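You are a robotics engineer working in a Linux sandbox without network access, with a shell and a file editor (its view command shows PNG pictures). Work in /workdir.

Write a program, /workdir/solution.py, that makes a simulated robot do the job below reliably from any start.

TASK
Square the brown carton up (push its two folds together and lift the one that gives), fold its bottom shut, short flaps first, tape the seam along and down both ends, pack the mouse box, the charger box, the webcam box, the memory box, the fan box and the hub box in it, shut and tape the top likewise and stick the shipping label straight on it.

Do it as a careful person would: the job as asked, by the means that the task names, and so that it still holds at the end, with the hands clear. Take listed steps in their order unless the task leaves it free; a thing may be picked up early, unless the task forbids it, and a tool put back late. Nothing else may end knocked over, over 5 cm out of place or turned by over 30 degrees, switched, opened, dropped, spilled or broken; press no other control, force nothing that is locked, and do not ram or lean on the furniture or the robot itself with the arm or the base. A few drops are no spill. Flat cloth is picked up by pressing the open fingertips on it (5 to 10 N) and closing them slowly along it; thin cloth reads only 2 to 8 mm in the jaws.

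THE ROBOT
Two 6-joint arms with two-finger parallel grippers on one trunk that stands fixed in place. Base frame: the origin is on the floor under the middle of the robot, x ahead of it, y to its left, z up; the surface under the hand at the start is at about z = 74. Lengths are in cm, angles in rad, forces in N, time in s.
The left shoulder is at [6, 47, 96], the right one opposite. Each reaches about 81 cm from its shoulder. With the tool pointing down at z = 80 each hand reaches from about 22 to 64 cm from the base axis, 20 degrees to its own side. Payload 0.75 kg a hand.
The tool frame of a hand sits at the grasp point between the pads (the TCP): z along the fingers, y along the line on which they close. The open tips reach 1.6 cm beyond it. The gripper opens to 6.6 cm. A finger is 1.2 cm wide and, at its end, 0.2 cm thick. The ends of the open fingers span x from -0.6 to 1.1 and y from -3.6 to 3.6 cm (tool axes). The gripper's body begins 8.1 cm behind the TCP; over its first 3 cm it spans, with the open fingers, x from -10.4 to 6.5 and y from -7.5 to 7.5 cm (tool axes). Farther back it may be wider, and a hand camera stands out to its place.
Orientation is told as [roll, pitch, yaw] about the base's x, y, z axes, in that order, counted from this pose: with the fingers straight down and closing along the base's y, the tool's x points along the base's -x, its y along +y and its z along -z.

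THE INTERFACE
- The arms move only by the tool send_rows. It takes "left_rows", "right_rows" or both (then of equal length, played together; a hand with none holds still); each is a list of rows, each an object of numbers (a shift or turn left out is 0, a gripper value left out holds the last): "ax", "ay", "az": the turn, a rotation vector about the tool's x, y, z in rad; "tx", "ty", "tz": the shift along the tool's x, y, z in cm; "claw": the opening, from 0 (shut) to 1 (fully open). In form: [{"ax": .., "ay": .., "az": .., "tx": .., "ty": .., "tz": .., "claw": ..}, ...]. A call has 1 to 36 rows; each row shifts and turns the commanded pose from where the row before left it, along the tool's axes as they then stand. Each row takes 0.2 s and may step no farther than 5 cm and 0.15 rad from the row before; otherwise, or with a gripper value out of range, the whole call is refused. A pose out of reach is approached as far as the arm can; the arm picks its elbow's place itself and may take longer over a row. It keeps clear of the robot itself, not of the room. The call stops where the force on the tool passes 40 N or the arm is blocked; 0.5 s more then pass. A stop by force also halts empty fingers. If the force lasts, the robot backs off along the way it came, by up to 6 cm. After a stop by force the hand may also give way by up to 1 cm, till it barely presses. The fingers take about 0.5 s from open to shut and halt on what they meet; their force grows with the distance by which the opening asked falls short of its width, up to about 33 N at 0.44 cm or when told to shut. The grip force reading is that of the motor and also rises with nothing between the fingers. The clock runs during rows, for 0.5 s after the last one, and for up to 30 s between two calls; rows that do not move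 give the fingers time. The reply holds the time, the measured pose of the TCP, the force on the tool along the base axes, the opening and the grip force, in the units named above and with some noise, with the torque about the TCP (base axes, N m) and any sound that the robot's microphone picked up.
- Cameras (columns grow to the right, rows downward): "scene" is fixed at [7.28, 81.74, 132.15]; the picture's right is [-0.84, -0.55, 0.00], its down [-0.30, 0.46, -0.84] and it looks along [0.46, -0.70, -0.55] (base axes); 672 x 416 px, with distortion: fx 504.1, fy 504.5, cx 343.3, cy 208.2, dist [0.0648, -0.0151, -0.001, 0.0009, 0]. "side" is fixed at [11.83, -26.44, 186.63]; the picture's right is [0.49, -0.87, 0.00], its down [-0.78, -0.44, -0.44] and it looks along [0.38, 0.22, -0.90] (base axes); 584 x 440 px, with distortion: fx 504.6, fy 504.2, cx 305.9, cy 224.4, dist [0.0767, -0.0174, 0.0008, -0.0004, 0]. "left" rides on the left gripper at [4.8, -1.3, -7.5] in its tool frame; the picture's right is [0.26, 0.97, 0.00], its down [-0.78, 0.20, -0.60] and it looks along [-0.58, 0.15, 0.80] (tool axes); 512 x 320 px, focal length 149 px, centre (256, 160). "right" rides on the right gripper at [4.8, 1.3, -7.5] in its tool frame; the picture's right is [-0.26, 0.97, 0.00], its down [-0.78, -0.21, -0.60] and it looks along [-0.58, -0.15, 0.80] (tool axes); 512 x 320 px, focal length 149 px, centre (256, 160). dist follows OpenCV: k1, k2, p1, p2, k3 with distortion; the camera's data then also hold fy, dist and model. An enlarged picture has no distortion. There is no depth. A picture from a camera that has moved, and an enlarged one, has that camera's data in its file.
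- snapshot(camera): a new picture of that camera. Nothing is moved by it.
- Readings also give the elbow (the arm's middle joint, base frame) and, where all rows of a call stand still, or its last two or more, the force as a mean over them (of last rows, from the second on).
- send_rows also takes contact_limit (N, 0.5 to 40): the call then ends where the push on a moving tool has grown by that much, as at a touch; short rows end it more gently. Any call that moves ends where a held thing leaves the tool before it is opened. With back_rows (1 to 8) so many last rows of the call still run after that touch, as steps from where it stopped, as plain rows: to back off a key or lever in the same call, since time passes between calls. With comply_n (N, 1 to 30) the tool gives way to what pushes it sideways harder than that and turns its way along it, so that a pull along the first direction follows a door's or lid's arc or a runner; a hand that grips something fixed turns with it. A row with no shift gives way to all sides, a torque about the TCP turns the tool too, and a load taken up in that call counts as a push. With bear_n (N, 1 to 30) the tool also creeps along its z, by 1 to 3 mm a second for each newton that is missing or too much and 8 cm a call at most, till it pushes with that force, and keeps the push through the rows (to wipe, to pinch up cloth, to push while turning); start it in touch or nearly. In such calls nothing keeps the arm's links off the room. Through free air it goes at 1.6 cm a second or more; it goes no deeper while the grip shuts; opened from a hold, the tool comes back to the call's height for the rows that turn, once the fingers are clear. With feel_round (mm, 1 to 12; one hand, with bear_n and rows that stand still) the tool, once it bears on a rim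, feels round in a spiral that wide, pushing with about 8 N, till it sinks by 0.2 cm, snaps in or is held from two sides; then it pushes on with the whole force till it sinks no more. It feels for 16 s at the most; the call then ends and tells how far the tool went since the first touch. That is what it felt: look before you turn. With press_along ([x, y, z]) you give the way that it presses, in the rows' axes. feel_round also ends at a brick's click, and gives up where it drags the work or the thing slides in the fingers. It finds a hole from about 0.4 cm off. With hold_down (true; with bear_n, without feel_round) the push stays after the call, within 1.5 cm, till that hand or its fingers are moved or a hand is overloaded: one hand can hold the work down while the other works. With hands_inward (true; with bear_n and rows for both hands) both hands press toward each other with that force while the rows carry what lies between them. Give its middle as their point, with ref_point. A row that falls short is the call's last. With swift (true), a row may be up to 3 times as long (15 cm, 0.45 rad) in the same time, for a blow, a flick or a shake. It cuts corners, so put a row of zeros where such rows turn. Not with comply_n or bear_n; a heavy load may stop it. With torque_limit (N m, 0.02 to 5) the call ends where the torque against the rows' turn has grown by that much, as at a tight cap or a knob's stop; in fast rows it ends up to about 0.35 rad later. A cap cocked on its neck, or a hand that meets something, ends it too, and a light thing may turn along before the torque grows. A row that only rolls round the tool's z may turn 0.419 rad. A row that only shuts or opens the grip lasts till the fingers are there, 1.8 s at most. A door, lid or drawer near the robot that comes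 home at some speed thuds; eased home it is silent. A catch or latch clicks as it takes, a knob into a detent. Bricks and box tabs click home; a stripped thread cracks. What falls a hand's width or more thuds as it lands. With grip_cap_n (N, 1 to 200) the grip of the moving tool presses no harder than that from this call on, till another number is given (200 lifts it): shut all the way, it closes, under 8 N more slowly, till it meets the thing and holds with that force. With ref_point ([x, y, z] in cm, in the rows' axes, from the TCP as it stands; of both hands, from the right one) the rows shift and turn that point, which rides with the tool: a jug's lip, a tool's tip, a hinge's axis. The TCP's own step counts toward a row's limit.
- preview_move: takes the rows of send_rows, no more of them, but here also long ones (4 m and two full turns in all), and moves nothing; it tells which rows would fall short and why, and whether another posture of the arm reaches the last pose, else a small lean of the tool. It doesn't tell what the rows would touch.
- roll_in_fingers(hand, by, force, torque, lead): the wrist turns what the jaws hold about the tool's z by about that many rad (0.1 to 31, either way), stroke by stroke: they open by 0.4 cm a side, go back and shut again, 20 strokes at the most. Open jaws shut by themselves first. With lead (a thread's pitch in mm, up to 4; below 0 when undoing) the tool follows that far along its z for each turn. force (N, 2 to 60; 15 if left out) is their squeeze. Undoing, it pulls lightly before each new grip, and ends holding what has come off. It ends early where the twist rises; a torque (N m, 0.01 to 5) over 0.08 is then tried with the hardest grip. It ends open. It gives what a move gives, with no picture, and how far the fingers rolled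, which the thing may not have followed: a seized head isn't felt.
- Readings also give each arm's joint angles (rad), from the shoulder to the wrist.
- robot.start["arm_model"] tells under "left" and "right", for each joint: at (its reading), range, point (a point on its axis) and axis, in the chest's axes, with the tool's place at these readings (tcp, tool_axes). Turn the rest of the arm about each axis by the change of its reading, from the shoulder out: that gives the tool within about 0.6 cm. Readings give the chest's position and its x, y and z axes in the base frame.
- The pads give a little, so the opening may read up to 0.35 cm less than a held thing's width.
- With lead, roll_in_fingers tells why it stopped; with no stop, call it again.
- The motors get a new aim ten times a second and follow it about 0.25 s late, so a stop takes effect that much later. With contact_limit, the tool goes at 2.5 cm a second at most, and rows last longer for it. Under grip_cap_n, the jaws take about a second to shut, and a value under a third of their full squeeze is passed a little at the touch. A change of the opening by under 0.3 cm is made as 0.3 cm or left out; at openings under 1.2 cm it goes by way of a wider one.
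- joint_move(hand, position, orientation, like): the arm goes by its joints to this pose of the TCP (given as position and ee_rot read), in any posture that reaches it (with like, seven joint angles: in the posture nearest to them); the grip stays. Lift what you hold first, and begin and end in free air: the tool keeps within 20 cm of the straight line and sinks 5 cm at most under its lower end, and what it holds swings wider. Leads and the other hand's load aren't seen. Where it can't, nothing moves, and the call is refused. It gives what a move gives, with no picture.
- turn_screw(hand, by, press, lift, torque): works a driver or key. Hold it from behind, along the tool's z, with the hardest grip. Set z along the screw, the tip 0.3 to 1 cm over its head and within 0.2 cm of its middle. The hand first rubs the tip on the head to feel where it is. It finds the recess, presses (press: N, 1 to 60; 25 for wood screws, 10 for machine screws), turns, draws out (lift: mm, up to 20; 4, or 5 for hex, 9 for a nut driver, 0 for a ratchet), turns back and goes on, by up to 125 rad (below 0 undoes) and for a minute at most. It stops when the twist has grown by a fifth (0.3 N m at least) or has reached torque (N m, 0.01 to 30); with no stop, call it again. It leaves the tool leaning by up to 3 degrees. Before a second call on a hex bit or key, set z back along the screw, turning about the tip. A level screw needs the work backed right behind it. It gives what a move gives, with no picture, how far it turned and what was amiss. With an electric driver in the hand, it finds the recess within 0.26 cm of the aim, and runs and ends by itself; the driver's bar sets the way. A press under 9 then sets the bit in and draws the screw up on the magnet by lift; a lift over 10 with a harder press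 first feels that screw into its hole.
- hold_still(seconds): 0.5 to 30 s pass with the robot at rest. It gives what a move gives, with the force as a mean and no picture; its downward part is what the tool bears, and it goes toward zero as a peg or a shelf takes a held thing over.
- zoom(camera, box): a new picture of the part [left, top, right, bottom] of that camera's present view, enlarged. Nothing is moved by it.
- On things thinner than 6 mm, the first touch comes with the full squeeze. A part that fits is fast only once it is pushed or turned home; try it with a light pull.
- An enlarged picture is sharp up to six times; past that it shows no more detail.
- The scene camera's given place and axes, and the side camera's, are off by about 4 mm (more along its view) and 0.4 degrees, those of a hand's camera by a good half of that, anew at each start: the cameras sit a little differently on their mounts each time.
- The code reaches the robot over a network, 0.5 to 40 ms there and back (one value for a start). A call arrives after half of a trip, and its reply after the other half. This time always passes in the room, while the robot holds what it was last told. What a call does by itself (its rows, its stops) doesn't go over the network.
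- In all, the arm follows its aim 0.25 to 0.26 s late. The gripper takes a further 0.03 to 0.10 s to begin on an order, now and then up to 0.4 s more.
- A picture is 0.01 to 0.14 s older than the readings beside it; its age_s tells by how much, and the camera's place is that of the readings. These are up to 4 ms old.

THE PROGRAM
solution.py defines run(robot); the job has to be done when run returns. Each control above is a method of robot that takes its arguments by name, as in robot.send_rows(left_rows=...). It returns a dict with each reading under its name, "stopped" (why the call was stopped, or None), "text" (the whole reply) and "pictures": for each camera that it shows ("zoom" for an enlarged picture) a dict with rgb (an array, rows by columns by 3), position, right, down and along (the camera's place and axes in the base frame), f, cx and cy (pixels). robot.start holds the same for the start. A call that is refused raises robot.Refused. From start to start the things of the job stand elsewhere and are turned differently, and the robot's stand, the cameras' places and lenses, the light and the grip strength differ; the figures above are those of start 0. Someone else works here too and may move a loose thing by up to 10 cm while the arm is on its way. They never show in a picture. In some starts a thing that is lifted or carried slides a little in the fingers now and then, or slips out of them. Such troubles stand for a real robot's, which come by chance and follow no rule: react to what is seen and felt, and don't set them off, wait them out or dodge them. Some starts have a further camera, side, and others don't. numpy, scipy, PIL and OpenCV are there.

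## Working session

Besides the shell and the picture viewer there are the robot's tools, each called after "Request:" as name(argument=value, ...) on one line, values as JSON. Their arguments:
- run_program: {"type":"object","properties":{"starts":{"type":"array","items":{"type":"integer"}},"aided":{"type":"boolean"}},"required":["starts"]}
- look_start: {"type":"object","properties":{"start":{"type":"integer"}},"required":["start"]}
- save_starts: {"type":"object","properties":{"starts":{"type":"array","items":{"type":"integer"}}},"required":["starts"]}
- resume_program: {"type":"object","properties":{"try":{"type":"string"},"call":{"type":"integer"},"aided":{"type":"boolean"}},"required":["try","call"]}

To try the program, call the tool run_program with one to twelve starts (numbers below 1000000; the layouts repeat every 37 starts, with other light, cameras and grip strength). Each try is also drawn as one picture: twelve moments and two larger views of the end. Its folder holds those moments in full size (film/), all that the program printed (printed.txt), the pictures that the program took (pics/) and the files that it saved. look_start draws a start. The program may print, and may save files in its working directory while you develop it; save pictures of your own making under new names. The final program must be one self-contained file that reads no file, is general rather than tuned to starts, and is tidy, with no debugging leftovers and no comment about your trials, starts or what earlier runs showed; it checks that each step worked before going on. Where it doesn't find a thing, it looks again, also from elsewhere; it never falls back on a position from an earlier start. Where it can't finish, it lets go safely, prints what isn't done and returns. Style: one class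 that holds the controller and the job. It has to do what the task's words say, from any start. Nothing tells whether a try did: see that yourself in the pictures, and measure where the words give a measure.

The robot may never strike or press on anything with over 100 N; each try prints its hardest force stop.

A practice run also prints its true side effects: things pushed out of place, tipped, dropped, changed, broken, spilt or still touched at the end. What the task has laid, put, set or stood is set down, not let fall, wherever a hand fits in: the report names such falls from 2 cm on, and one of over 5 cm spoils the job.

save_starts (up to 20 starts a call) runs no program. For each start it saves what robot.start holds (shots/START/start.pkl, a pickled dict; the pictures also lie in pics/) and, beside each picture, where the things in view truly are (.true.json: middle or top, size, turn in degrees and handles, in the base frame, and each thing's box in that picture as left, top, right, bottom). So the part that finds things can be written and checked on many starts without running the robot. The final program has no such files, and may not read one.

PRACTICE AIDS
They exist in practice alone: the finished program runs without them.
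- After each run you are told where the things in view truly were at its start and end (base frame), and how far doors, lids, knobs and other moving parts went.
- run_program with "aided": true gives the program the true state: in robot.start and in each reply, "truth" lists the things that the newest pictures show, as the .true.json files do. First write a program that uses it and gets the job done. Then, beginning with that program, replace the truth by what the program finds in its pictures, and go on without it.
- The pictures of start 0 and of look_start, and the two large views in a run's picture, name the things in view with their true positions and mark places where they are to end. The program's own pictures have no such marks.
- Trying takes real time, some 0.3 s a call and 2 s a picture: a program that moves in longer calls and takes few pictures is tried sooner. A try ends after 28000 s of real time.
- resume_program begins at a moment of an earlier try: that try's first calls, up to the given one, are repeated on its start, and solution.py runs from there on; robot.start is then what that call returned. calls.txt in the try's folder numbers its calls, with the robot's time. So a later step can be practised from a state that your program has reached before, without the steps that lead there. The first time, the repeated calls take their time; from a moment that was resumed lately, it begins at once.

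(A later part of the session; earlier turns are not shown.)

```bash
cd /workdir && wc -l p/*.py && cat p/g_job.py
```

```text
   249 p/a_geo.py
    99 p/b_things.py
   344 p/c_see.py
   168 p/d_poses.py
   315 p/e_arms.py
   192 p/f_look.py
   894 p/g_job.py
  2261 total
    # ------------------------------------------------------------ the boxes

    def lay_out_work(self):
        """Chooses the places where the carton is opened, stood up, taped and packed, clear of the tape gun.

        If the gun lies too far left for the arm to hold it out over the carton, it is to move over a little.
        """
        gun, feeder = self.things['gun'], solids_of(self.things['feeder'])
        solids = solids_of(gun)
        edge = corners(solids)[..., 1].max()
        shift = np.clip(edge + 16, 0, min(3.8, gap_between(lattice(solids, 1), feeder) - 1)) if edge > -14.5 else 0
        self.gun_home, edge = shifted(gun.pose, -shift * ACROSS), edge - shift
        hand_edge = hand_points(compose(self.gun_home, AT_HANDLE), ROUND_HANDLE)[:, 1].max()
        self.stand_place = vec(38.3, max(0, edge + 16), 0)
        self.tape_place = vec(37.6, max(-6, edge + 10, hand_edge + 9.6), 0)
        self.packing_place = vec(37.5, np.clip(edge + 24, 6, 9.5), 0)
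        for y in max(9, edge + 31) + np.arange(10):
            self.flat_place = vec(44.3, y, TABLE), turn(UP * np.radians(-100))
            hand = hand_points(compose(self.flat_place, at_fold(-1, 28.5, .1, .55)), FULL_OPENING)
            if gap_between(hand + shift * ACROSS, solids) > 1:
                break

    def work_room(self):
        """The room that the carton and the left hand need."""
        y = self.flat_place[0][1]
        return np.array([block((0, -90, 70), (110, max(27, y + 16), 99)), block((0, 0, 77), (110, y + 19, 99)),
                         block((28, 0, 78), (44, 47, 99))])

    def room_for(self, hand, pose, opening, others, spare=.8):
        """How much room the hand has at a box, up to 1 cm; below zero if it cannot get there with reach to spare."""
        farther = shifted(pose, spare * unit(pose[0] - SHOULDER[hand]))
        if self.leeway(hand, [shifted(pose, 8 * UP), shifted(farther, 8 * UP), farther, pose])[0] < .18:
            return -1
        points = hand_points(pose, opening)
        return min(1, gap_between(points, np.vstack([PLATFORM, others])),
                   points[-len(BODY_POINTS):, 2].min() - TABLE - .5)

    def best_grasp(self, hand, name):
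        """The cost, the pose in the box's axes and the opening of the best way to take a box."""
        item, size, others, best = self.things[name], BOXES[name], self.solids(name), (9, None, None)
        for lean, flip in itertools.product(LEANS, range(4)):
            if awkwardness(lean) >= best[0]:
                break
            for shift in {0, -np.sign(lean[0]) * (size[flip % 2] / 2 - 1.6)}:
                way = gripping(size, flip, .5, shift, *lean)
                room = self.room_for(hand, compose(item.pose, way[0]), way[1], others) if way else -1
                cost = awkwardness(lean) + .02 * abs(shift) + 2 * (1 - room)
                if room > .1 and cost < best[0]:
                    best = cost, *way
        return best

    def packing_grasp(self, name, things):
        """The box's pose, turned so that it can be taken for packing, and how it is taken; None if it cannot."""
        plan, size, names = PACKING[name], BOXES[name], list(PACKING)
        grasp, opening = gripping(size, 2, plan.lift, plan.shift)
        later = names[names.index(name) + 1:] + ['carton']
        others = np.vstack([solids_of(item) for other, item in things.items() if other in later])
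        poses = [compose(things[name].pose, (0 * UP, turn(UP * SQUARE * flip)))
                 for flip in range(0, 4, 1 if size[0] == size[1] else 2)]
        rooms = [self.room_for(LEFT, compose(pose, grasp), opening, others) for pose in poses]
        return (poses[np.argmax(rooms)], grasp, opening) if max(rooms) > .4 else None

    def in_the_way(self, name, things):
        points = lattice(solids_of(things[name]), 2)
        return gap_between(points, self.work_room()) < 0 or not self.packing_grasp(name, things)

    def free_places(self, name):
        """Poses on the table where the box is out of the way and can be taken for packing."""
        size, found = BOXES[name], []
        others = np.vstack([self.solids(name), grown(self.work_room(), -.7)])
        places = grid(vec(46, 52.5, TABLE + size[2] / 2), 13.5, 22.5, 1.5).reshape(-1, 3)
        off_wood = np.clip(places[:, 1] + 6 - self.wood_end, 0, 6) * (3 if name == 'charger' else .3)
        for yaw in np.radians(np.arange(0, 180, 30)):
            points = lattice(solids_of(thing(name, 0 * UP, yaw)), 2.5)
            gaps = distances((places[:, None] + points).reshape(-1, 3), others).min(0).reshape(len(places), -1).min(1)
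            costs = np.abs(gaps - 2.8) + np.interp(places[:, 1], (30, 54, 64, 75), (1, 0, 0, 3)) + off_wood
            found += [(cost, place, yaw) for cost, gap, place in zip(costs, gaps, places) if gap > 1.5]
        rest = {other: item for other, item in self.things.items() if other != name}
        settled = [other for other in BOXES if other in rest and not self.in_the_way(other, rest)]
        for _, place, yaw in sorted(found, key=lambda entry: entry[0]):
            things = {**rest, name: thing(name, place, yaw)}
            if all(self.packing_grasp(other, things) for other in [name] + settled):
                yield from ((place, turn(UP * angle)) for angle in (yaw, yaw + np.pi))

    def handover_places(self, name):
        """Poses on top of the flat carton where the left hand can take over a box from the right one."""
        carton = self.things['carton'].pose
        places = [compose(carton, (vec(u, v, 1.15 + BOXES[name][2] / 2), np.eye(3)))[0] for u in range(0, 17, 2)
                  for v in (-4, 0, 4)]
        for place in sorted(places, key=lambda place: norm(place[:2] - (40, 4))):
            yield from ((place, turn(UP * yaw)) for yaw in np.radians(np.arange(0, 360, 30)))

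    def take_box(self, hand, name, grasp, opening):
        frame = self.close_in(hand, name, grasp, opening, 3)
        if self.room_for(hand, compose(frame, grasp), opening, self.solids(name), 0) < -.1:
            raise RuntimeError(f'there is no room for the fingers at the {name} box')
        self.move({hand: [grasp]}, 6, frame)
        if norm(self.lag(hand)) > 1.2:
            raise RuntimeError(f'the fingers do not get round the {name} box')
        self.grip(hand, 0)
        place, axes = compose(inverse(self.at(hand)), frame)
        across = np.abs(axes[1, :2]).argmax()
        if not BOXES[name][across] - .55 < self.width(hand) < opening - .3:
            raise RuntimeError(f'the {name} box is not in the fingers')
        self.things[name].pose, self.taken_from = compose(self.at(hand), (place * (1, 0, 1), axes)), frame
        self.hold(hand, name, 1.)
        self.move({hand: [shifted(self.aim(hand), 7 * UP)]}, 12)
        if self.width(hand) < BOXES[name][across] + .2:
            flush = turn(np.cross(axes[:, across], ACROSS * np.sign(axes[1, across]))) @ axes
            self.things[name].pose = compose(self.at(hand), (place * (1, 0, 1), flush))
            self.hold(hand, name, 1.)

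    def set_box_down(self, hand):
        """Sets the held box down out of the way, or within the reach of the left hand; else back where it lay."""
        name = self.arm[hand].held
        opening, others = min(FULL_OPENING, self.width(hand) + 1.5), self.solids(name)
        places = self.free_places(name) if hand == LEFT else self.handover_places(name)
        roomy = (place for place in places if self.room_for(hand, self.holding(hand, place), opening, others) > .3)
        place = next(roomy, self.taken_from)
        pose = self.holding(hand, place)
        self.approach(hand, [shifted(pose, 8 * UP), pose])
        self.lower_box(hand, pose)
        self.release(hand, opening)
        self.things[name].pose = place
        self.move({hand: [shifted(pose, 7 * UP)]}, 12)
        self.find(name, [hand])

    def lower_box(self, hand, pose):
        """One that has swung down in the fingers touches early, and is laid over on the end that it touches with."""
        if self.lower(hand, shifted(pose, 2 * UP)):
            self.settle(hand, within=.3)
        else:
            back = -np.copysign(1, self.arm[hand].grasp[0][0]) * unit(at_height(pose[1][:, 0], 0))
            rise = self.aim(hand)[0][2] - pose[0][2]
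            self.move({hand: [shifted(pose, rise * mix(UP, back, angle)) for angle in (.3, .6, .9)]}, 3)
        self.move({hand: [pose]}, 4)

    def lay_flat(self, name):
        """Pushes a box that stands on edge, or leans on another thing, toward the side where there is more room."""
        (place, axes), others = self.things[name].pose, self.solids(name)
        ends = corners(solids_of(self.things[name])).reshape(-1, 3)
        height, way = np.ptp(ends[:, 2]), unit(at_height(axes[:, 2], 0))
        ways = sorted((way, -way), key=lambda way: -gap_between(at_height(place + 5 * way, TABLE + 1)[None], others))
        for way, lean, hand, flip in itertools.product(ways, (0, .3, .6), HANDS, (1, -1)):
            fingers = mix(-UP, unit(at_height(place - SHOULDER[hand], 0)), lean), flip * np.cross(way, UP)
            behind = np.ptp(ends @ way) / 2 + 1.5
            run = [fingertips(at_height(place + along * way, TABLE + rise), *fingers) for along, rise in
                   ((-behind, height + 4), (-behind, .72 * height), (2.5, height), (2.5, height + 5))]
            if all(self.room_for(hand, pose, 0, others) > .3 for pose in run[1:3]):
                self.approach(hand, run, opening=0)
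                self.settle(hand)
                self.move({hand: run[1:]}, 4)
                self.find_fallen(name, hand)
                return
        raise RuntimeError(f'neither hand can lay the {name} box flat')

    def move_box(self, names):
        """Moves the one of these boxes that is easiest to take; if they are hemmed in, the box nearest to them."""
        points = np.vstack([lattice(solids_of(self.things[name]), 2) for name in names])
        gaps = {name: gap_between(points, solids_of(item)) for name, item in self.things.items() if name in BOXES}
        neighbours = [[name] for name in sorted(gaps, key=gaps.get) if name not in names and gaps[name] < 6]
        for choice, hand in itertools.product([names] + neighbours, HANDS):
            name, (_, grasp, opening) = min(((name, self.best_grasp(hand, name)) for name in choice),
                                            key=lambda entry: entry[1][0])
            if grasp:
                self.park(*(other for other in HANDS if other != hand))
                self.take_box(hand, name, grasp, opening)
                return self.set_box_down(hand)
        raise RuntimeError(f'neither hand can take the {names[0]} box')

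    def make_room(self):
        for _ in range(2 * len(BOXES)):
            names = [name for name in BOXES if self.in_the_way(name, self.things)]
            if not names:
                return self.slide_gun_home()
            self.move_box(names)
        raise RuntimeError('the boxes are still in the way')

    def in_carton(self, name):
        place = compose(inverse(self.things['carton'].pose), self.things[name].pose)[0]
        return (np.abs(place) < (HALF_LENGTH, HALF_WIDTH, SHORT_HINGE - 1)).all()

    def pack(self, name):
        """Sets a box down in the carton. One that has fallen in is set down anew if the fingers can get at it."""
        plan = PACKING[name]
        self.park(RIGHT)
        if self.in_carton(name) and (upset(self.things[name]) or not self.best_grasp(LEFT, name)[1]):
            del self.things[name]
            return
        for _ in BOXES:
            if way := self.packing_grasp(name, self.things):
                break
            self.move_box([name])
        else:
            raise RuntimeError(f'the {name} box cannot be taken for packing')
        self.things[name].pose, grasp, opening = way
        self.take_box(LEFT, name, grasp, opening)
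        carton, planned = self.things['carton'].pose, compose(packed(name), grasp)
        height = CARRYING_HEIGHT - carton[0][2]
        over = lifted(shifted(planned, plan.aside * ACROSS), height)
        entry = vec(over[0][0] / 2, 19, height), over[1]
        self.approach(LEFT, [entry, over, planned], carton)
        carton = self.find('carton', [LEFT]).pose
        self.move({LEFT: [over]}, 15, carton)
        self.gauge(LEFT, vec(.7, .05, .7, .02, .15, .02))
        slid = self.arm[LEFT].grasp[0] - inverse(grasp)[0]
        if norm(slid) > 1.2 or norm(turn_of(self.arm[LEFT].grasp[1] @ grasp[1])) > .2:
            raise RuntimeError(f'the {name} box has slid in the fingers')
        goal = shifted(planned, -planned[1] @ slid)
        above = shifted(goal, (5.6 if plan.aside else 4) * UP)
        self.lower_into_carton(shifted(above, plan.aside * ACROSS))
        self.settle(LEFT, within=.15)
        self.move({LEFT: [above]}, 4, carton)
        self.lower_into_carton(goal)
        self.release(LEFT, self.width(LEFT) + .9)
        lying = plan.place + (FLOOR + BOXES[name][2] / 2) * UP, turn(UP * heading(plan.way))
        self.things[name].pose = compose(carton, lying)
        if name == 'webcam':
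            carton = self.nudge_to_wall(goal, carton)
        self.move({LEFT: [lifted(goal, height)]}, 10, carton)
        self.check_packed(name)
        del self.things[name]
        self.move({LEFT: [entry]}, 15, carton)

    def lower_into_carton(self, pose):
        if not self.lower(LEFT, compose(self.things['carton'].pose, pose)):
            raise RuntimeError(f'the {self.arm[LEFT].held} box does not go down into the carton')

    def nudge_to_wall(self, let_go, carton):
        """Pushes the box that was just let go up to the left wall, which leaves room for a long one beside it."""
        along = (let_go[0] + TIP * let_go[1][:, 2])[0]
        over, beside, pushed = ((vec(along, across, FLOOR + height) - TIP * let_go[1][:, 2], let_go[1])
                                for across, height in ((0, 7), (0, 3.4), (3.2, 3.4)))
        self.move({LEFT: [shifted(let_go, 4 * UP), over]}, 10, carton)
        self.grip(LEFT, 0)
        carton = self.find('carton', [LEFT]).pose
        self.move({LEFT: [over]}, 10, carton)
        self.settle(LEFT)
        self.move({LEFT: [beside, pushed, shifted(pushed, -ACROSS), over]}, 4, carton)
        return carton

    def check_packed(self, name):
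        item = self.things[name]
        views = self.look(item.pose[0], 9, [LEFT])
        if max(search(item, [view], [evidence(view, item, self.solids(name))], 2, [0])[1] for view in views) < .2:
            raise RuntimeError(f'the {name} box does not lie at its place in the carton')

    # ------------------------------------------------------------ squaring the carton up

    def touch(self, hand, frames):
        """A pose of the fingertips on the flat carton that they can keep while it slides through these poses."""
< truncated lines 261-622 >
...hort of that if it has slid too far in the fingers."""
        self.move_gun([self.hanging_place()], 10)
        self.gauge_gun()
        way = self.rearing_way([compose(self.gun_home, (-short * AHEAD, np.eye(3))) for short in (0, 2, 4)], -1)
        self.move_gun(way, 8)
        self.let_go_of_gun(way[-1])

    def roll(self, speed, *steps):
        """Moves the hanging gun along the seam, as little askew as the wrist allows."""
        frame = self.things['carton'].pose
        for skew in np.arange(.05, .5, .02):
            tools = [self.holding(RIGHT, compose(frame, rolling(*step, skew))) for step in steps]
            margin = np.interp(skew, (.05, .09, .2), (.13, .07, .03))
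            to_spare = backward(RIGHT, tools[-1], self.error[RIGHT], self.arm[RIGHT].wish, margin) is not None
            if to_spare and self.track(RIGHT, filled([self.aim(RIGHT)] + tools)[1:], self.arm[RIGHT].wish):
                break
        self.move({RIGHT: tools}, speed)

    def roller_height(self):
        return compose(self.things['gun'].pose, (ROLLER, np.eye(3)))[0][2] - self.things['carton'].pose[0][2] - LID

    def feel_roller(self):
        """While the roller bears on the lid, learns how far the gun has slid through the fingers."""
        arm = self.arm[RIGHT]
        arm.grasp = compose(arm.grasp, ((self.roller_height() - 1.2) * AHEAD, np.eye(3)))

    def tape_end(self, side, tilt, torque):
        """Rolls the tape up the far end (side 1) or down the near one.

        A straight grip gives way before the roller presses enough, so the hand turns on till the handle jams in it.
        """
        heights = [-4.6, -1.25] if side > 0 else [-1.25, -4.85]
        self.roll(6, (13.3 * side, -3.3 - .8 * side, tilt))
        self.settle(RIGHT, within=.35)
        free, inward = self.aim(RIGHT), -side * self.things['carton'].pose[1][:, 0]
        rest, twist = self.reading['right_torque'][1], 0
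        self.move({RIGHT: [shifted(free, 1.4 * inward)]}, 5)
        for _ in range(3):
            rise = (self.aim(RIGHT)[0] - free[0]) * UP
            while (lacking := torque - side * (rest - self.reading['right_torque'][1])) > .06:
                twist += np.clip(.2 * lacking, .035, .15)
                if twist > .65:
                    raise RuntimeError('the roller finds no hold on the end of the carton')
                pressed = shifted(free, rise + (1.4 + twist) * inward)
                self.move({RIGHT: [compose(pressed, (0 * UP, turn(UP * side * twist)))]}, 5)
            self.gauge_gun(side)
            for height in heights:
                way = height - self.roller_height()
                self.move({RIGHT: [shifted(self.aim(RIGHT), (way + np.clip(way, -.2, .2)) * UP)]}, 1.2)
            if len(re.findall(r'\brip\b', self.reading['text'])) >= 2:
                break
            heights, torque = [height + .2 * np.sign(height + 2.5) for height in heights], torque + .1
        self.move({RIGHT: [lifted(free, self.aim(RIGHT)[0][2] + 2.5 - side)]}, 6)
        self.gauge_gun(side)

    def check_tape(self):
        """Makes sure that the seam and both ends are more orange than the card beside them.

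        The tape glares in some views, so the best view of each place counts.
        """
        frame, solids = self.things['carton'].pose, self.solids()
        path = [((side * 11.4, 0, LID - down), side * AHEAD) for side in (1, -1) for down in (1.2, 2.7, 4.3)]
        path += [((along, 0, LID + .1), UP) for along in np.linspace(-9, 9, 11)]
        middles, normals = np.transpose(path, (1, 0, 2)) @ frame[1].T
        points = frame[0] + middles[:, None] + np.outer((-1.2, 1.2, -5, 5), frame[1][:, 1])
        self.park(LEFT)
        far, near = ([(side * out, across, LID + rise) for out in (23, 19) for across in (-8, -12, -16)
                      for rise in (4, 8, 12, 16)]
                     for side in (1, -1))
        above = [(along, across, LID + rise) for rise in (16, 20) for across in (-13, -9) for along in (0, -5)]
        views = [view for eyes, point, radius in ((far, points[1], 8), (above, points[11], 13), (near, points[4], 8))
                 for view in self.peer(RIGHT, frame[0] + np.dot(eyes, frame[1].T), point.mean(0), radius)]
        self.park(RIGHT)
        excess = np.full(len(path), -9.)
        for view in views + self.look(frame[0] + LID * UP, 14):
            seen = in_sight(view, (points + .3 * normals[:, None]).reshape(-1, 3), solids).reshape(-1, 4)
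            seen &= (unit(view.pose[0] - points) * normals[:, None]).sum(2) > .2
            saturation = np.ma.array(sample(balanced(view)[1], project(view, points)), mask=~seen)
            excess = np.maximum(excess, (saturation[:, :2].mean(1) - saturation[:, 2:].mean(1)).filled(-9))
        far_end, near_end, seam = excess[1:3].max(), excess[4:6].max(), np.median(excess[6:])
        if min(excess[excess > -9].min(initial=1), far_end, near_end, seam) < .05:
            raise RuntimeError('the tape does not run all along the seam and down both ends')

    def tape_seam(self):
        """Runs the tape up the far end, along the seam and down the near end."""
        self.close_long_flaps()
        self.take_gun()
        self.roll(10, (13.3, 3, 10))
        self.gauge_gun()
        self.find('carton')
        self.tape_end(1, 8, 1.1)
        self.roll(5, (13, 3, 10), (10, 3, 10))
        for height in .5, -.3:
            self.roll(2.5, (10, height, 10))
            self.feel_roller()
        self.roll(3, (10, -.6, 10), (5, -.6, 10))
        self.tape_on_seam, frame = True, self.find('carton').pose
        self.move({LEFT: [leaning(1, vec(-2, across, LID + rise))
                          for across, rise in ((-1.3, 1.5), (5.5, 1.5), (5.5, -2))]}, 7, frame)
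        self.roll(4, (-10.7, -.6, 10))
        self.feel_roller()
        self.roll(3, (-11, 1.5, 10), (-14, 1.5, 15))
        self.roll(8, (-14, .5, 35))
        self.tape_end(-1, 60, .87)
        self.roll(6, (-16, -2, 40), (-17, 9, 20))
        self.move({LEFT: [leaning(1, vec(-2, 16, LID + 8))]}, 15, frame)
        self.move_gun([shifted(rolling(-8, 12, -40), -16 * ACROSS)], 15, frame)
        self.put_gun_back()
        self.slide_gun_home()
        self.find('carton')
        self.check_tape()

    def take_label(self):
        """Takes the label by its free end and draws it off, with the hand swung so that it can go on to the carton."""
        feeder = self.things['feeder'].pose
        onward = compose(inverse(feeder), self.things['carton'].pose)

        def way(swing):
            laying = [compose(onward, at_label(point, swing)) for point in LAYING]
            return [at_label(point, swing) for point in PEELING] + laying

        def merit(swing):
            run = [compose(feeder, pose) for pose in way(swing)]
            room = gap_between(hand_points(run[1], 3), np.vstack([PLATFORM, self.solids('feeder')]))
            return min(1.5, room) + min(1, 4 * min(self.leeway(RIGHT, run)))

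        self.park(LEFT)
        swing = max((-.5, .5, -.25, .25, -.75, .75, 0), key=merit)
        peel = way(swing)[:len(PEELING)]
        feeder = self.hover('feeder', {RIGHT: way(swing)}, 3)
        self.move({RIGHT: peel[1:2]}, 10, feeder)
        self.settle(RIGHT)
        self.move({RIGHT: peel[2:3]}, 5, feeder)
        self.settle(RIGHT, within=.15)
        self.grip(RIGHT, 0)
        self.label_swing = swing
        self.move({RIGHT: peel[3:]}, 3, feeder)

    def peel_label(self):
        if self.label_swing is None:
            self.take_label()
        left_behind = self.spot('feeder', self.things['feeder'], self.look(self.things['feeder'].pose[0], 12))
        if left_behind and left_behind.colour > .45:
            self.label_swing = None
            raise RuntimeError('the label is still on its feeder')

    def lay_label(self):
        """Lays the label beside the tape from its far edge on; the left hand holds it while the right one lets go."""
        frame = self.find('carton').pose
        lay = [at_label(point, self.label_swing) for point in LAYING]
        hold = [leaning(1, LABEL_EDGE + vec(-2.5, 1, rise), .7) for rise in (7, 2, -.8)]
        direct = filled([self.aim(RIGHT)] + [compose(frame, pose) for pose in lay])
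        if not self.track(RIGHT, direct, self.arm[RIGHT].wish):
            self.approach(RIGHT, lay, frame)
        self.move({RIGHT: lay[:2]}, 10, frame)
        self.settle(RIGHT, within=.15)
        self.move({RIGHT: lay[2:]}, 3, frame)
        self.approach(LEFT, hold, frame, 0)
        self.move({LEFT: hold[1:]}, 5, frame)
        self.grip(RIGHT, 1.3)
        self.move({RIGHT: [shifted(lay[-1], way) for way in (vec(-3, 0, .3), vec(-5, 0, 8))]}, 4, frame)
        self.move({LEFT: hold[:1]}, 8, frame)
        self.park(LEFT)

    def press_label(self):
        dabs = [fingertips(LABEL_EDGE + vec(along, 0, rise), mix(-UP, AHEAD, .5), -AHEAD)
                for along in np.linspace(-.7, -10.7, 9) for rise in (1, -.5, 1)]
        frame = self.hover('carton', {RIGHT: [shifted(dabs[0], 4 * UP)] + dabs}, 4)
        self.move({RIGHT: dabs[:1]}, 8, frame)
        self.move({RIGHT: dabs[1:]}, 3, frame)
        self.move({RIGHT: [shifted(dabs[-1], 6 * UP)]}, 8, frame)
        self.park(RIGHT)
        place, axes = compose(self.find('carton').pose, (LABEL_EDGE - LABEL[0] / 2 * AHEAD, np.eye(3)))
        label = self.spot('label', thing('label', place, axes=axes), self.look(place, 11))
        if not label or norm(turn_of(label.pose[1] @ axes.T)) > .15:
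            raise RuntimeError('the label does not lie straight on the carton')

    # ------------------------------------------------------------ the whole job

    def steps(self):
        return [('find the things', self.survey),
                ('make room', self.make_room),
                ('square the carton up', self.square_up),
                ('stand it up', self.stand_up),
                ('fold the short bottom flaps', self.fold_bottom_short_flaps),
                ('shut and tape the bottom', self.tape_seam),
                ('turn the carton over', self.turn_over),
                ('spread its long flaps', self.spread_long_flaps),
                *((f'pack the {name} box', functools.partial(self.pack, name)) for name in PACKING),
                ('fold the short top flaps', self.fold_top_short_flaps),
                ('push the carton to the tape gun', self.shove_to_tape_place),
                ('shut and tape the top', self.tape_seam),
                ('peel the label off', self.peel_label),
                ('lay it on the carton', self.lay_label),
                ('press it down', self.press_label),
                ('take the hands away', functools.partial(self.park, *HANDS))]

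    def back_off(self, hand):
        """Stops pressing on what the hand may touch, and draws it back: along its fingers if it can, then upward."""
        if norm(self.lag(hand)) > .6:
            self.move({hand: [shifted(self.aim(hand), min(2 * norm(self.lag(hand)), 4) * unit(self.lag(hand)))]}, 6)
        for rise in 0, 4:
            pose = self.aim(hand)
            for way in rise * UP - 5 * pose[1][:, 2], 3 * UP - 3 * pose[1][:, 2], 5 * UP:
                if self.track(hand, straight(pose, shifted(pose, way), 4), self.arm[hand].wish):
                    self.move({hand: [shifted(pose, way)]}, 6)
                    break

    def free_hand(self, hand):
        """Puts down what the hand holds, or looks where it has fallen, and draws the hand back."""
        name, width = self.arm[hand].held, self.width(hand)
        if name == 'gun' and width > 1.5:
            self.back_off(hand)
            return self.put_gun_back()
        if name in BOXES and width > 1.5:
            self.back_off(hand)
            return self.set_box_down(hand)
        if name == 'carton' and width > .1:
            lowest = corners(solids_of(self.things[name]))[..., 2].min()
            self.move({hand: [shifted(self.aim(hand), (TABLE - lowest) * UP)]}, 4)
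        if name or width > .1:
            self.release(hand, min(FULL_OPENING, width + 1.5))
        self.back_off(hand)
        if name not in (None, 'carton'):
            self.find_fallen(name, hand)

    def fetch_carton(self):
        """Slides a carton that has been pushed aside back to its place, if one of its flaps can be taken."""
        carton, home = self.things['carton'], self.carton_home
        others = np.vstack([TABLE_TOP, PLATFORM, self.solids('carton')])
        for lean, index, hand, flip in itertools.product((0, .45, -.45, .85, -.85), range(1, 5), HANDS, (1, -1)):
            clear, grasp = (round_flap(index, carton.angles, lean, flip, back) for back in (6, 0))
            run = [clear, grasp] + [compose(inverse(carton.pose), compose(home, pose)) for pose in (grasp, clear)]
            poses = [compose(carton.pose, pose) for pose in run]
            points = np.array([hand_points(pose, 3) for pose in poses])
            room = min(gap_between(np.vstack(points), others), gap_between(np.vstack(points[:2]), solids_of(carton)))
            if room > .6 and self.posture(hand, poses) is not None:
                frame = self.hover('carton', {hand: run}, 3)
                self.move({hand: [grasp]}, 4, frame)
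                self.grip_flap(hand)
                self.move({hand: [self.holding(hand, home)]}, 4)
                self.let_go_of_flap(hand)
                self.find('carton', [hand], [index])
                return self.park(hand)

    def recover(self):
        """Takes the hands away and looks at the carton anew; long flaps that are not taped have sprung up."""
        for hand in LEFT, RIGHT:
            self.free_hand(hand)
        self.park(*HANDS)
        if 'carton' not in self.things:
            return
        carton = self.things['carton']
        if not self.tape_on_seam:
            carton.angles[3:] = np.minimum(carton.angles[3:], .7)
        loose = [0] if carton.kind == 'lying' else () if self.tape_on_seam else range(1, 5)
        place, axes = self.find('carton', loose=loose).pose
        if self.carton_home and (norm(place - self.carton_home[0]) > 2.5 or not -.06 < heading(axes[:, 0]) < .09):
            self.fetch_carton()
        for name in [name for name, item in self.things.items() if upset(item) and not self.in_carton(name)]:
            self.lay_flat(name)

    def attempt(self, *actions):
        """Whether the actions went through."""
        try:
            for action in actions:
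                action()
        except Exception as trouble:
            print('Trouble:', trouble)
            return False
        return True

    def work(self):
        steps = self.steps()
        for done, (_, step) in enumerate(steps):
            if not self.attempt(step) and not any(self.attempt(self.recover, step) for _ in range(RETRIES)):
                self.attempt(self.recover)
                return print('Not done:', '; '.join(title for title, _ in steps[done:]))


def run(robot):
    Packer(robot).work()
```

```bash
cd /workdir && cat p/f_look.py
```

```text
    # ------------------------------------------------------------ looking

    def picture(self, camera, box):
        joints = self.joints(camera) if camera in HANDS else None
        hidden = np.vstack([PLATFORM] + [grown(self.arm_solids(hand), .3) for hand in HANDS])
        view = view_of(camera, self.robot.zoom(camera=camera, box=box)['pictures']['zoom'], joints, hidden)
        view.pose = camera_pose(view, self.error[camera])
        view.wood = wood_in(view, grown(self.solids(), 1), self.wood[camera])
        return view

    def look(self, point, radius, hands=(), fixed=True):
        """Enlarged pictures of what is round the point, from these hands and from the fixed cameras."""
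        views = []
        for camera, picture in self.cameras.items():
            if camera in hands or fixed and camera not in HANDS:
                eye, axes = compose(self.at(camera), self.mount[camera]) if camera in HANDS else self.mount[camera]
                local, size = (point - eye) @ axes, vec(*picture['rgb'].shape[1::-1])
                scale = picture['f'] / max(local[2], 1)
                middle, half = local[:2] * scale + (picture['cx'], picture['cy']), radius * scale * vec(1.3, 1)
                low, high = np.clip([middle - half, middle + half], 0, size)
                if local[2] > 1 and (high - low).min() > 12:
                    views.append(self.picture(camera, np.r_[low, high].astype(int).tolist()))
        return views

    def look_around(self):
        """Pictures of the whole table, from the fixed cameras and from many postures of the free hands."""
        free = [hand for hand in HANDS if not self.arm[hand].held]
        self.park(*free)
        views = [view for point in ((48, 38, 76), (62, 3, 82), (48, -36, 76)) for view in self.look(vec(*point), 24)]
        for hand in free:
            for joints in CALIBRATION_POSTURES * MIRROR[hand]:
                if gap_between(hand_points(self.tool(hand, joints), FULL_OPENING), self.solids()) > 4:
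                    self.travel(hand, joints)
                    self.wait(.5)
                    views.append(self.picture(hand, [76, 0, 436, 225]))
            self.park(hand)
        return views

    def peer(self, hand, eyes, point, radius):
        """Pictures of the point from the first of these places that the hand's camera can reach, if there is one."""
        obstacles = self.obstacles(hand)
        for eye, roll in itertools.product(eyes, np.radians((0, 30, -30, 60, -60, 90, -90, 120, -120, 150, -150, 180))):
            axes = axes_from(point - eye, np.cross(point - eye, UP)) @ turn(UP * roll) @ turn(-.35 * AHEAD)
            pose = compose((eye, axes), inverse(self.mount[hand]))
            joints = backward(hand, pose, self.error[hand], margin=.1)
            if joints is not None and gap_between(hand_points(pose, FULL_OPENING), obstacles) > 2:
                self.travel(hand, joints, FULL_OPENING)
                return self.look(point, radius, [hand], fixed=False)
        return []

    def spot(self, name, item, views, half=None, loose=(), slack=0.):
        """The thing as the views show it, near its place or in a field round that; None if they do not."""
        axes = np.abs(item.pose[1].T)
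        freedom = np.r_[axes @ ON_TABLE[:3], axes @ ON_TABLE[3:], [.1 * (i in loose) for i in range(len(item.angles))]]
        match = best_match(item, views, self.solids(name), np.maximum(freedom, .2) if upset(item) else freedom, half)
        if not match:
            return None
        needed = .8 if name == 'carton' else 1.12 if upset(item) else .85 if apart(match.pose, item.pose) < 2 else .97
        return match if match.rating + slack > needed else None

    def spot_fallen(self, name, views, half):
        """The thing however it has come to lie: on the table, or on or in the carton."""
        carton = solids_of(self.things['carton'])

        def supported(match):
            on_table = corners(solids_of(match))[..., 2].min() < TABLE + .5
            return on_table == (gap_between(at_height(match.pose[0], TABLE + .4)[None], carton) > .5)

        matches = filter(None, (self.spot(name, guess, views, half) for guess in falls(self.things[name])))
        return max(filter(supported, matches), key=lambda match: match.rating - .06 * upset(match), default=None)

    def find(self, name, hands=(), loose=()):
        """Looks where a thing is expected, then round about, then from many places."""
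        item = self.things[name]
        ends = corners(solids_of(item)).reshape(-1, 3)
        middle, radius = ends.mean(0), norm(np.ptp(ends, axis=0)) * .45 + 3
        match = (self.spot(name, item, self.look(middle, radius, hands), None, loose)
                 or self.spot(name, item, self.look(middle, radius + 12, hands), (13, 13), loose))
        if not match and name in BOXES:
            match = self.spot_fallen(name, self.look_around(), (35, 60))
        elif not match:
            views = self.look_around()
            matches = (self.spot(name, guess, views, (35, 60), loose) for guess in shearings(item))
            match = max(filter(None, matches), key=lambda match: match.rating, default=None)
        if not match:
            raise RuntimeError(f'the {name} is not to be seen')
        self.things[name] = thing(match.kind, match.pose[0], 0, match.angles, match.pose[1])
        if upset(match):
            raise RuntimeError(f'the {name} box does not lie flat')
        for hand, arm in self.arm.items():
            if arm.held == name:
                self.hold(hand, name, arm.load)
        return self.things[name]

    def find_fallen(self, name, hand):
        """Looks for a thing that has slipped out of the hand."""
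        self.things[name] = falls(self.things[name])[0]
        views = self.look(self.things[name].pose[0], 20, [hand], fixed=False)
        self.park(hand)
        match = self.spot_fallen(name, views + self.look(self.things[name].pose[0], 20), (14, 14))
        if match:
            self.things[name] = thing(name, match.pose[0], axes=match.pose[1])

    def hover(self, name, runs, opening=None):
        """Brings the hands to the first of their poses at a thing, and makes sure that it is there."""
        for _ in range(4):
            before = self.things[name].pose
            for hand, poses in runs.items():
                self.approach(hand, poses, before, opening)
            after = self.find(name, list(runs)).pose
            if apart(before, after) < 2:
                return after
        raise RuntimeError(f'the {name} does not stay in place')

    def close_in(self, hand, name, grasp, opening, height):
        """Brings the open fingers close above their place on a thing, and makes sure that it is still there."""
        for _ in range(3):
            frame = self.hover(name, {hand: [shifted(grasp, (height + 4) * UP), grasp]}, opening)
            self.move({hand: [shifted(grasp, height * UP)]}, 10, frame)
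            self.settle(hand)
            if apart(frame, self.find(name, [hand]).pose) < .6:
                return frame
        raise RuntimeError(f'the {name} does not stay in place')

    def gauge(self, hand, freedom):
        """Looks how the held thing sits in the fingers, between which it may have slid or pivoted."""
        arm = self.arm[hand]
        item, others = self.things[arm.held], self.solids(arm.held)
        radius = norm(np.ptp(corners(solids_of(item)).reshape(-1, 3), axis=0)) / 2 + 3
        views = self.look(item.pose[0], radius, [hand])
        images = [evidence(view, item, others) for view in views]

        def pivoted(angle):
            place, axes = compose(self.at(hand), compose((0 * UP, turn(ACROSS * angle)), arm.grasp))
            match = fit(thing(item.kind, place, axes=axes), views, others, freedom, (2., 1., .5))
            colour = search(match, views, images, 0, [0])[1]
            match.rating = match.quality + colour / 2 - (0 if angle == 0 else .14 if colour > .35 else 9)
            return match

        match = max(map(pivoted, .09 * np.arange(-5, 6)), key=lambda match: match.rating)
        if match.quality > .5:
            item.pose = match.pose
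            self.hold(hand, arm.held, arm.load)

    def learn_table(self, views, solids):
        """Learns the colour that the wood has in each camera, and where it gives way to the white table on the left."""
        for camera in self.cameras:
            colours = [table_colours(view, solids) for view in views if view.camera == camera]
            self.wood[camera] = np.median(np.vstack([255 * WOOD] + colours), 0)
        for view in views:
            view.wood = wood_in(view, solids, self.wood[view.camera])
        images = [balanced(view)[1] for view in views]
        for strip in grid(vec(50, 58, TABLE), 18, 16, 1):
            self.wood_end = strip[0, 1]
            saturation = np.concatenate([sample(image, project(view, strip)[None])[0][in_sight(view, strip, solids)]
                                         for view, image in zip(views, images)])
            if np.sum(saturation < .16) > .7 * len(saturation):
                break

    def survey(self):
        """Calibrates arms and cameras against each other, and finds the things."""
        for hand in HANDS:
            self.sync(hand)
        self.things = {}
        views = self.look_around()
        rays = matched_rays(views)
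        if adjust(views, self.error, rays, (.08, .04, .02, .01, .005, .003)) < 100:
            raise RuntimeError('the cameras share too little to be calibrated')

        def locate(name, guess, half):
            match = self.spot(name, guess, views, half, slack=.2)
            if not match:
                raise RuntimeError(f'the {name} is not to be seen')
            self.things[name] = match

        flat = thing('lying', (40, 8, TABLE), -SQUARE, (np.radians(88), 0, 0, 0, 0))
        self.learn_table(views, grown(solids_of(flat), 4))
        locate('carton', flat, (22, 25))
        self.learn_table(views, grown(self.solids(), 1))
        locate('gun', thing('gun', (44, -32, TABLE + REST_HEIGHT['gun'])), (20, 28))
        locate('feeder', thing('feeder', (52, -46, TABLE + REST_HEIGHT['feeder'])), (26, 24))
        for name in 'mouse', 'webcam', 'memory', 'fan', 'charger', 'hub':
            guess = thing(name, (52, self.wood_end / 2 - 14, TABLE + BOXES[name][2] / 2))
            locate(name, guess, (24, self.wood_end / 2 + 10))
        for _ in range(2):
            adjust(views, self.error, rays, (.003, .002), list(self.things.values()))
            for name, item in self.things.items():
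                self.things[name] = fit(item, views, self.solids(name), np.r_[ON_TABLE, 0 * item.angles], (.6, .4))
        self.things = {name: thing(item.kind, item.pose[0], 0, item.angles, item.pose[1])
                       for name, item in self.things.items()}
        self.lay_out_work()
```

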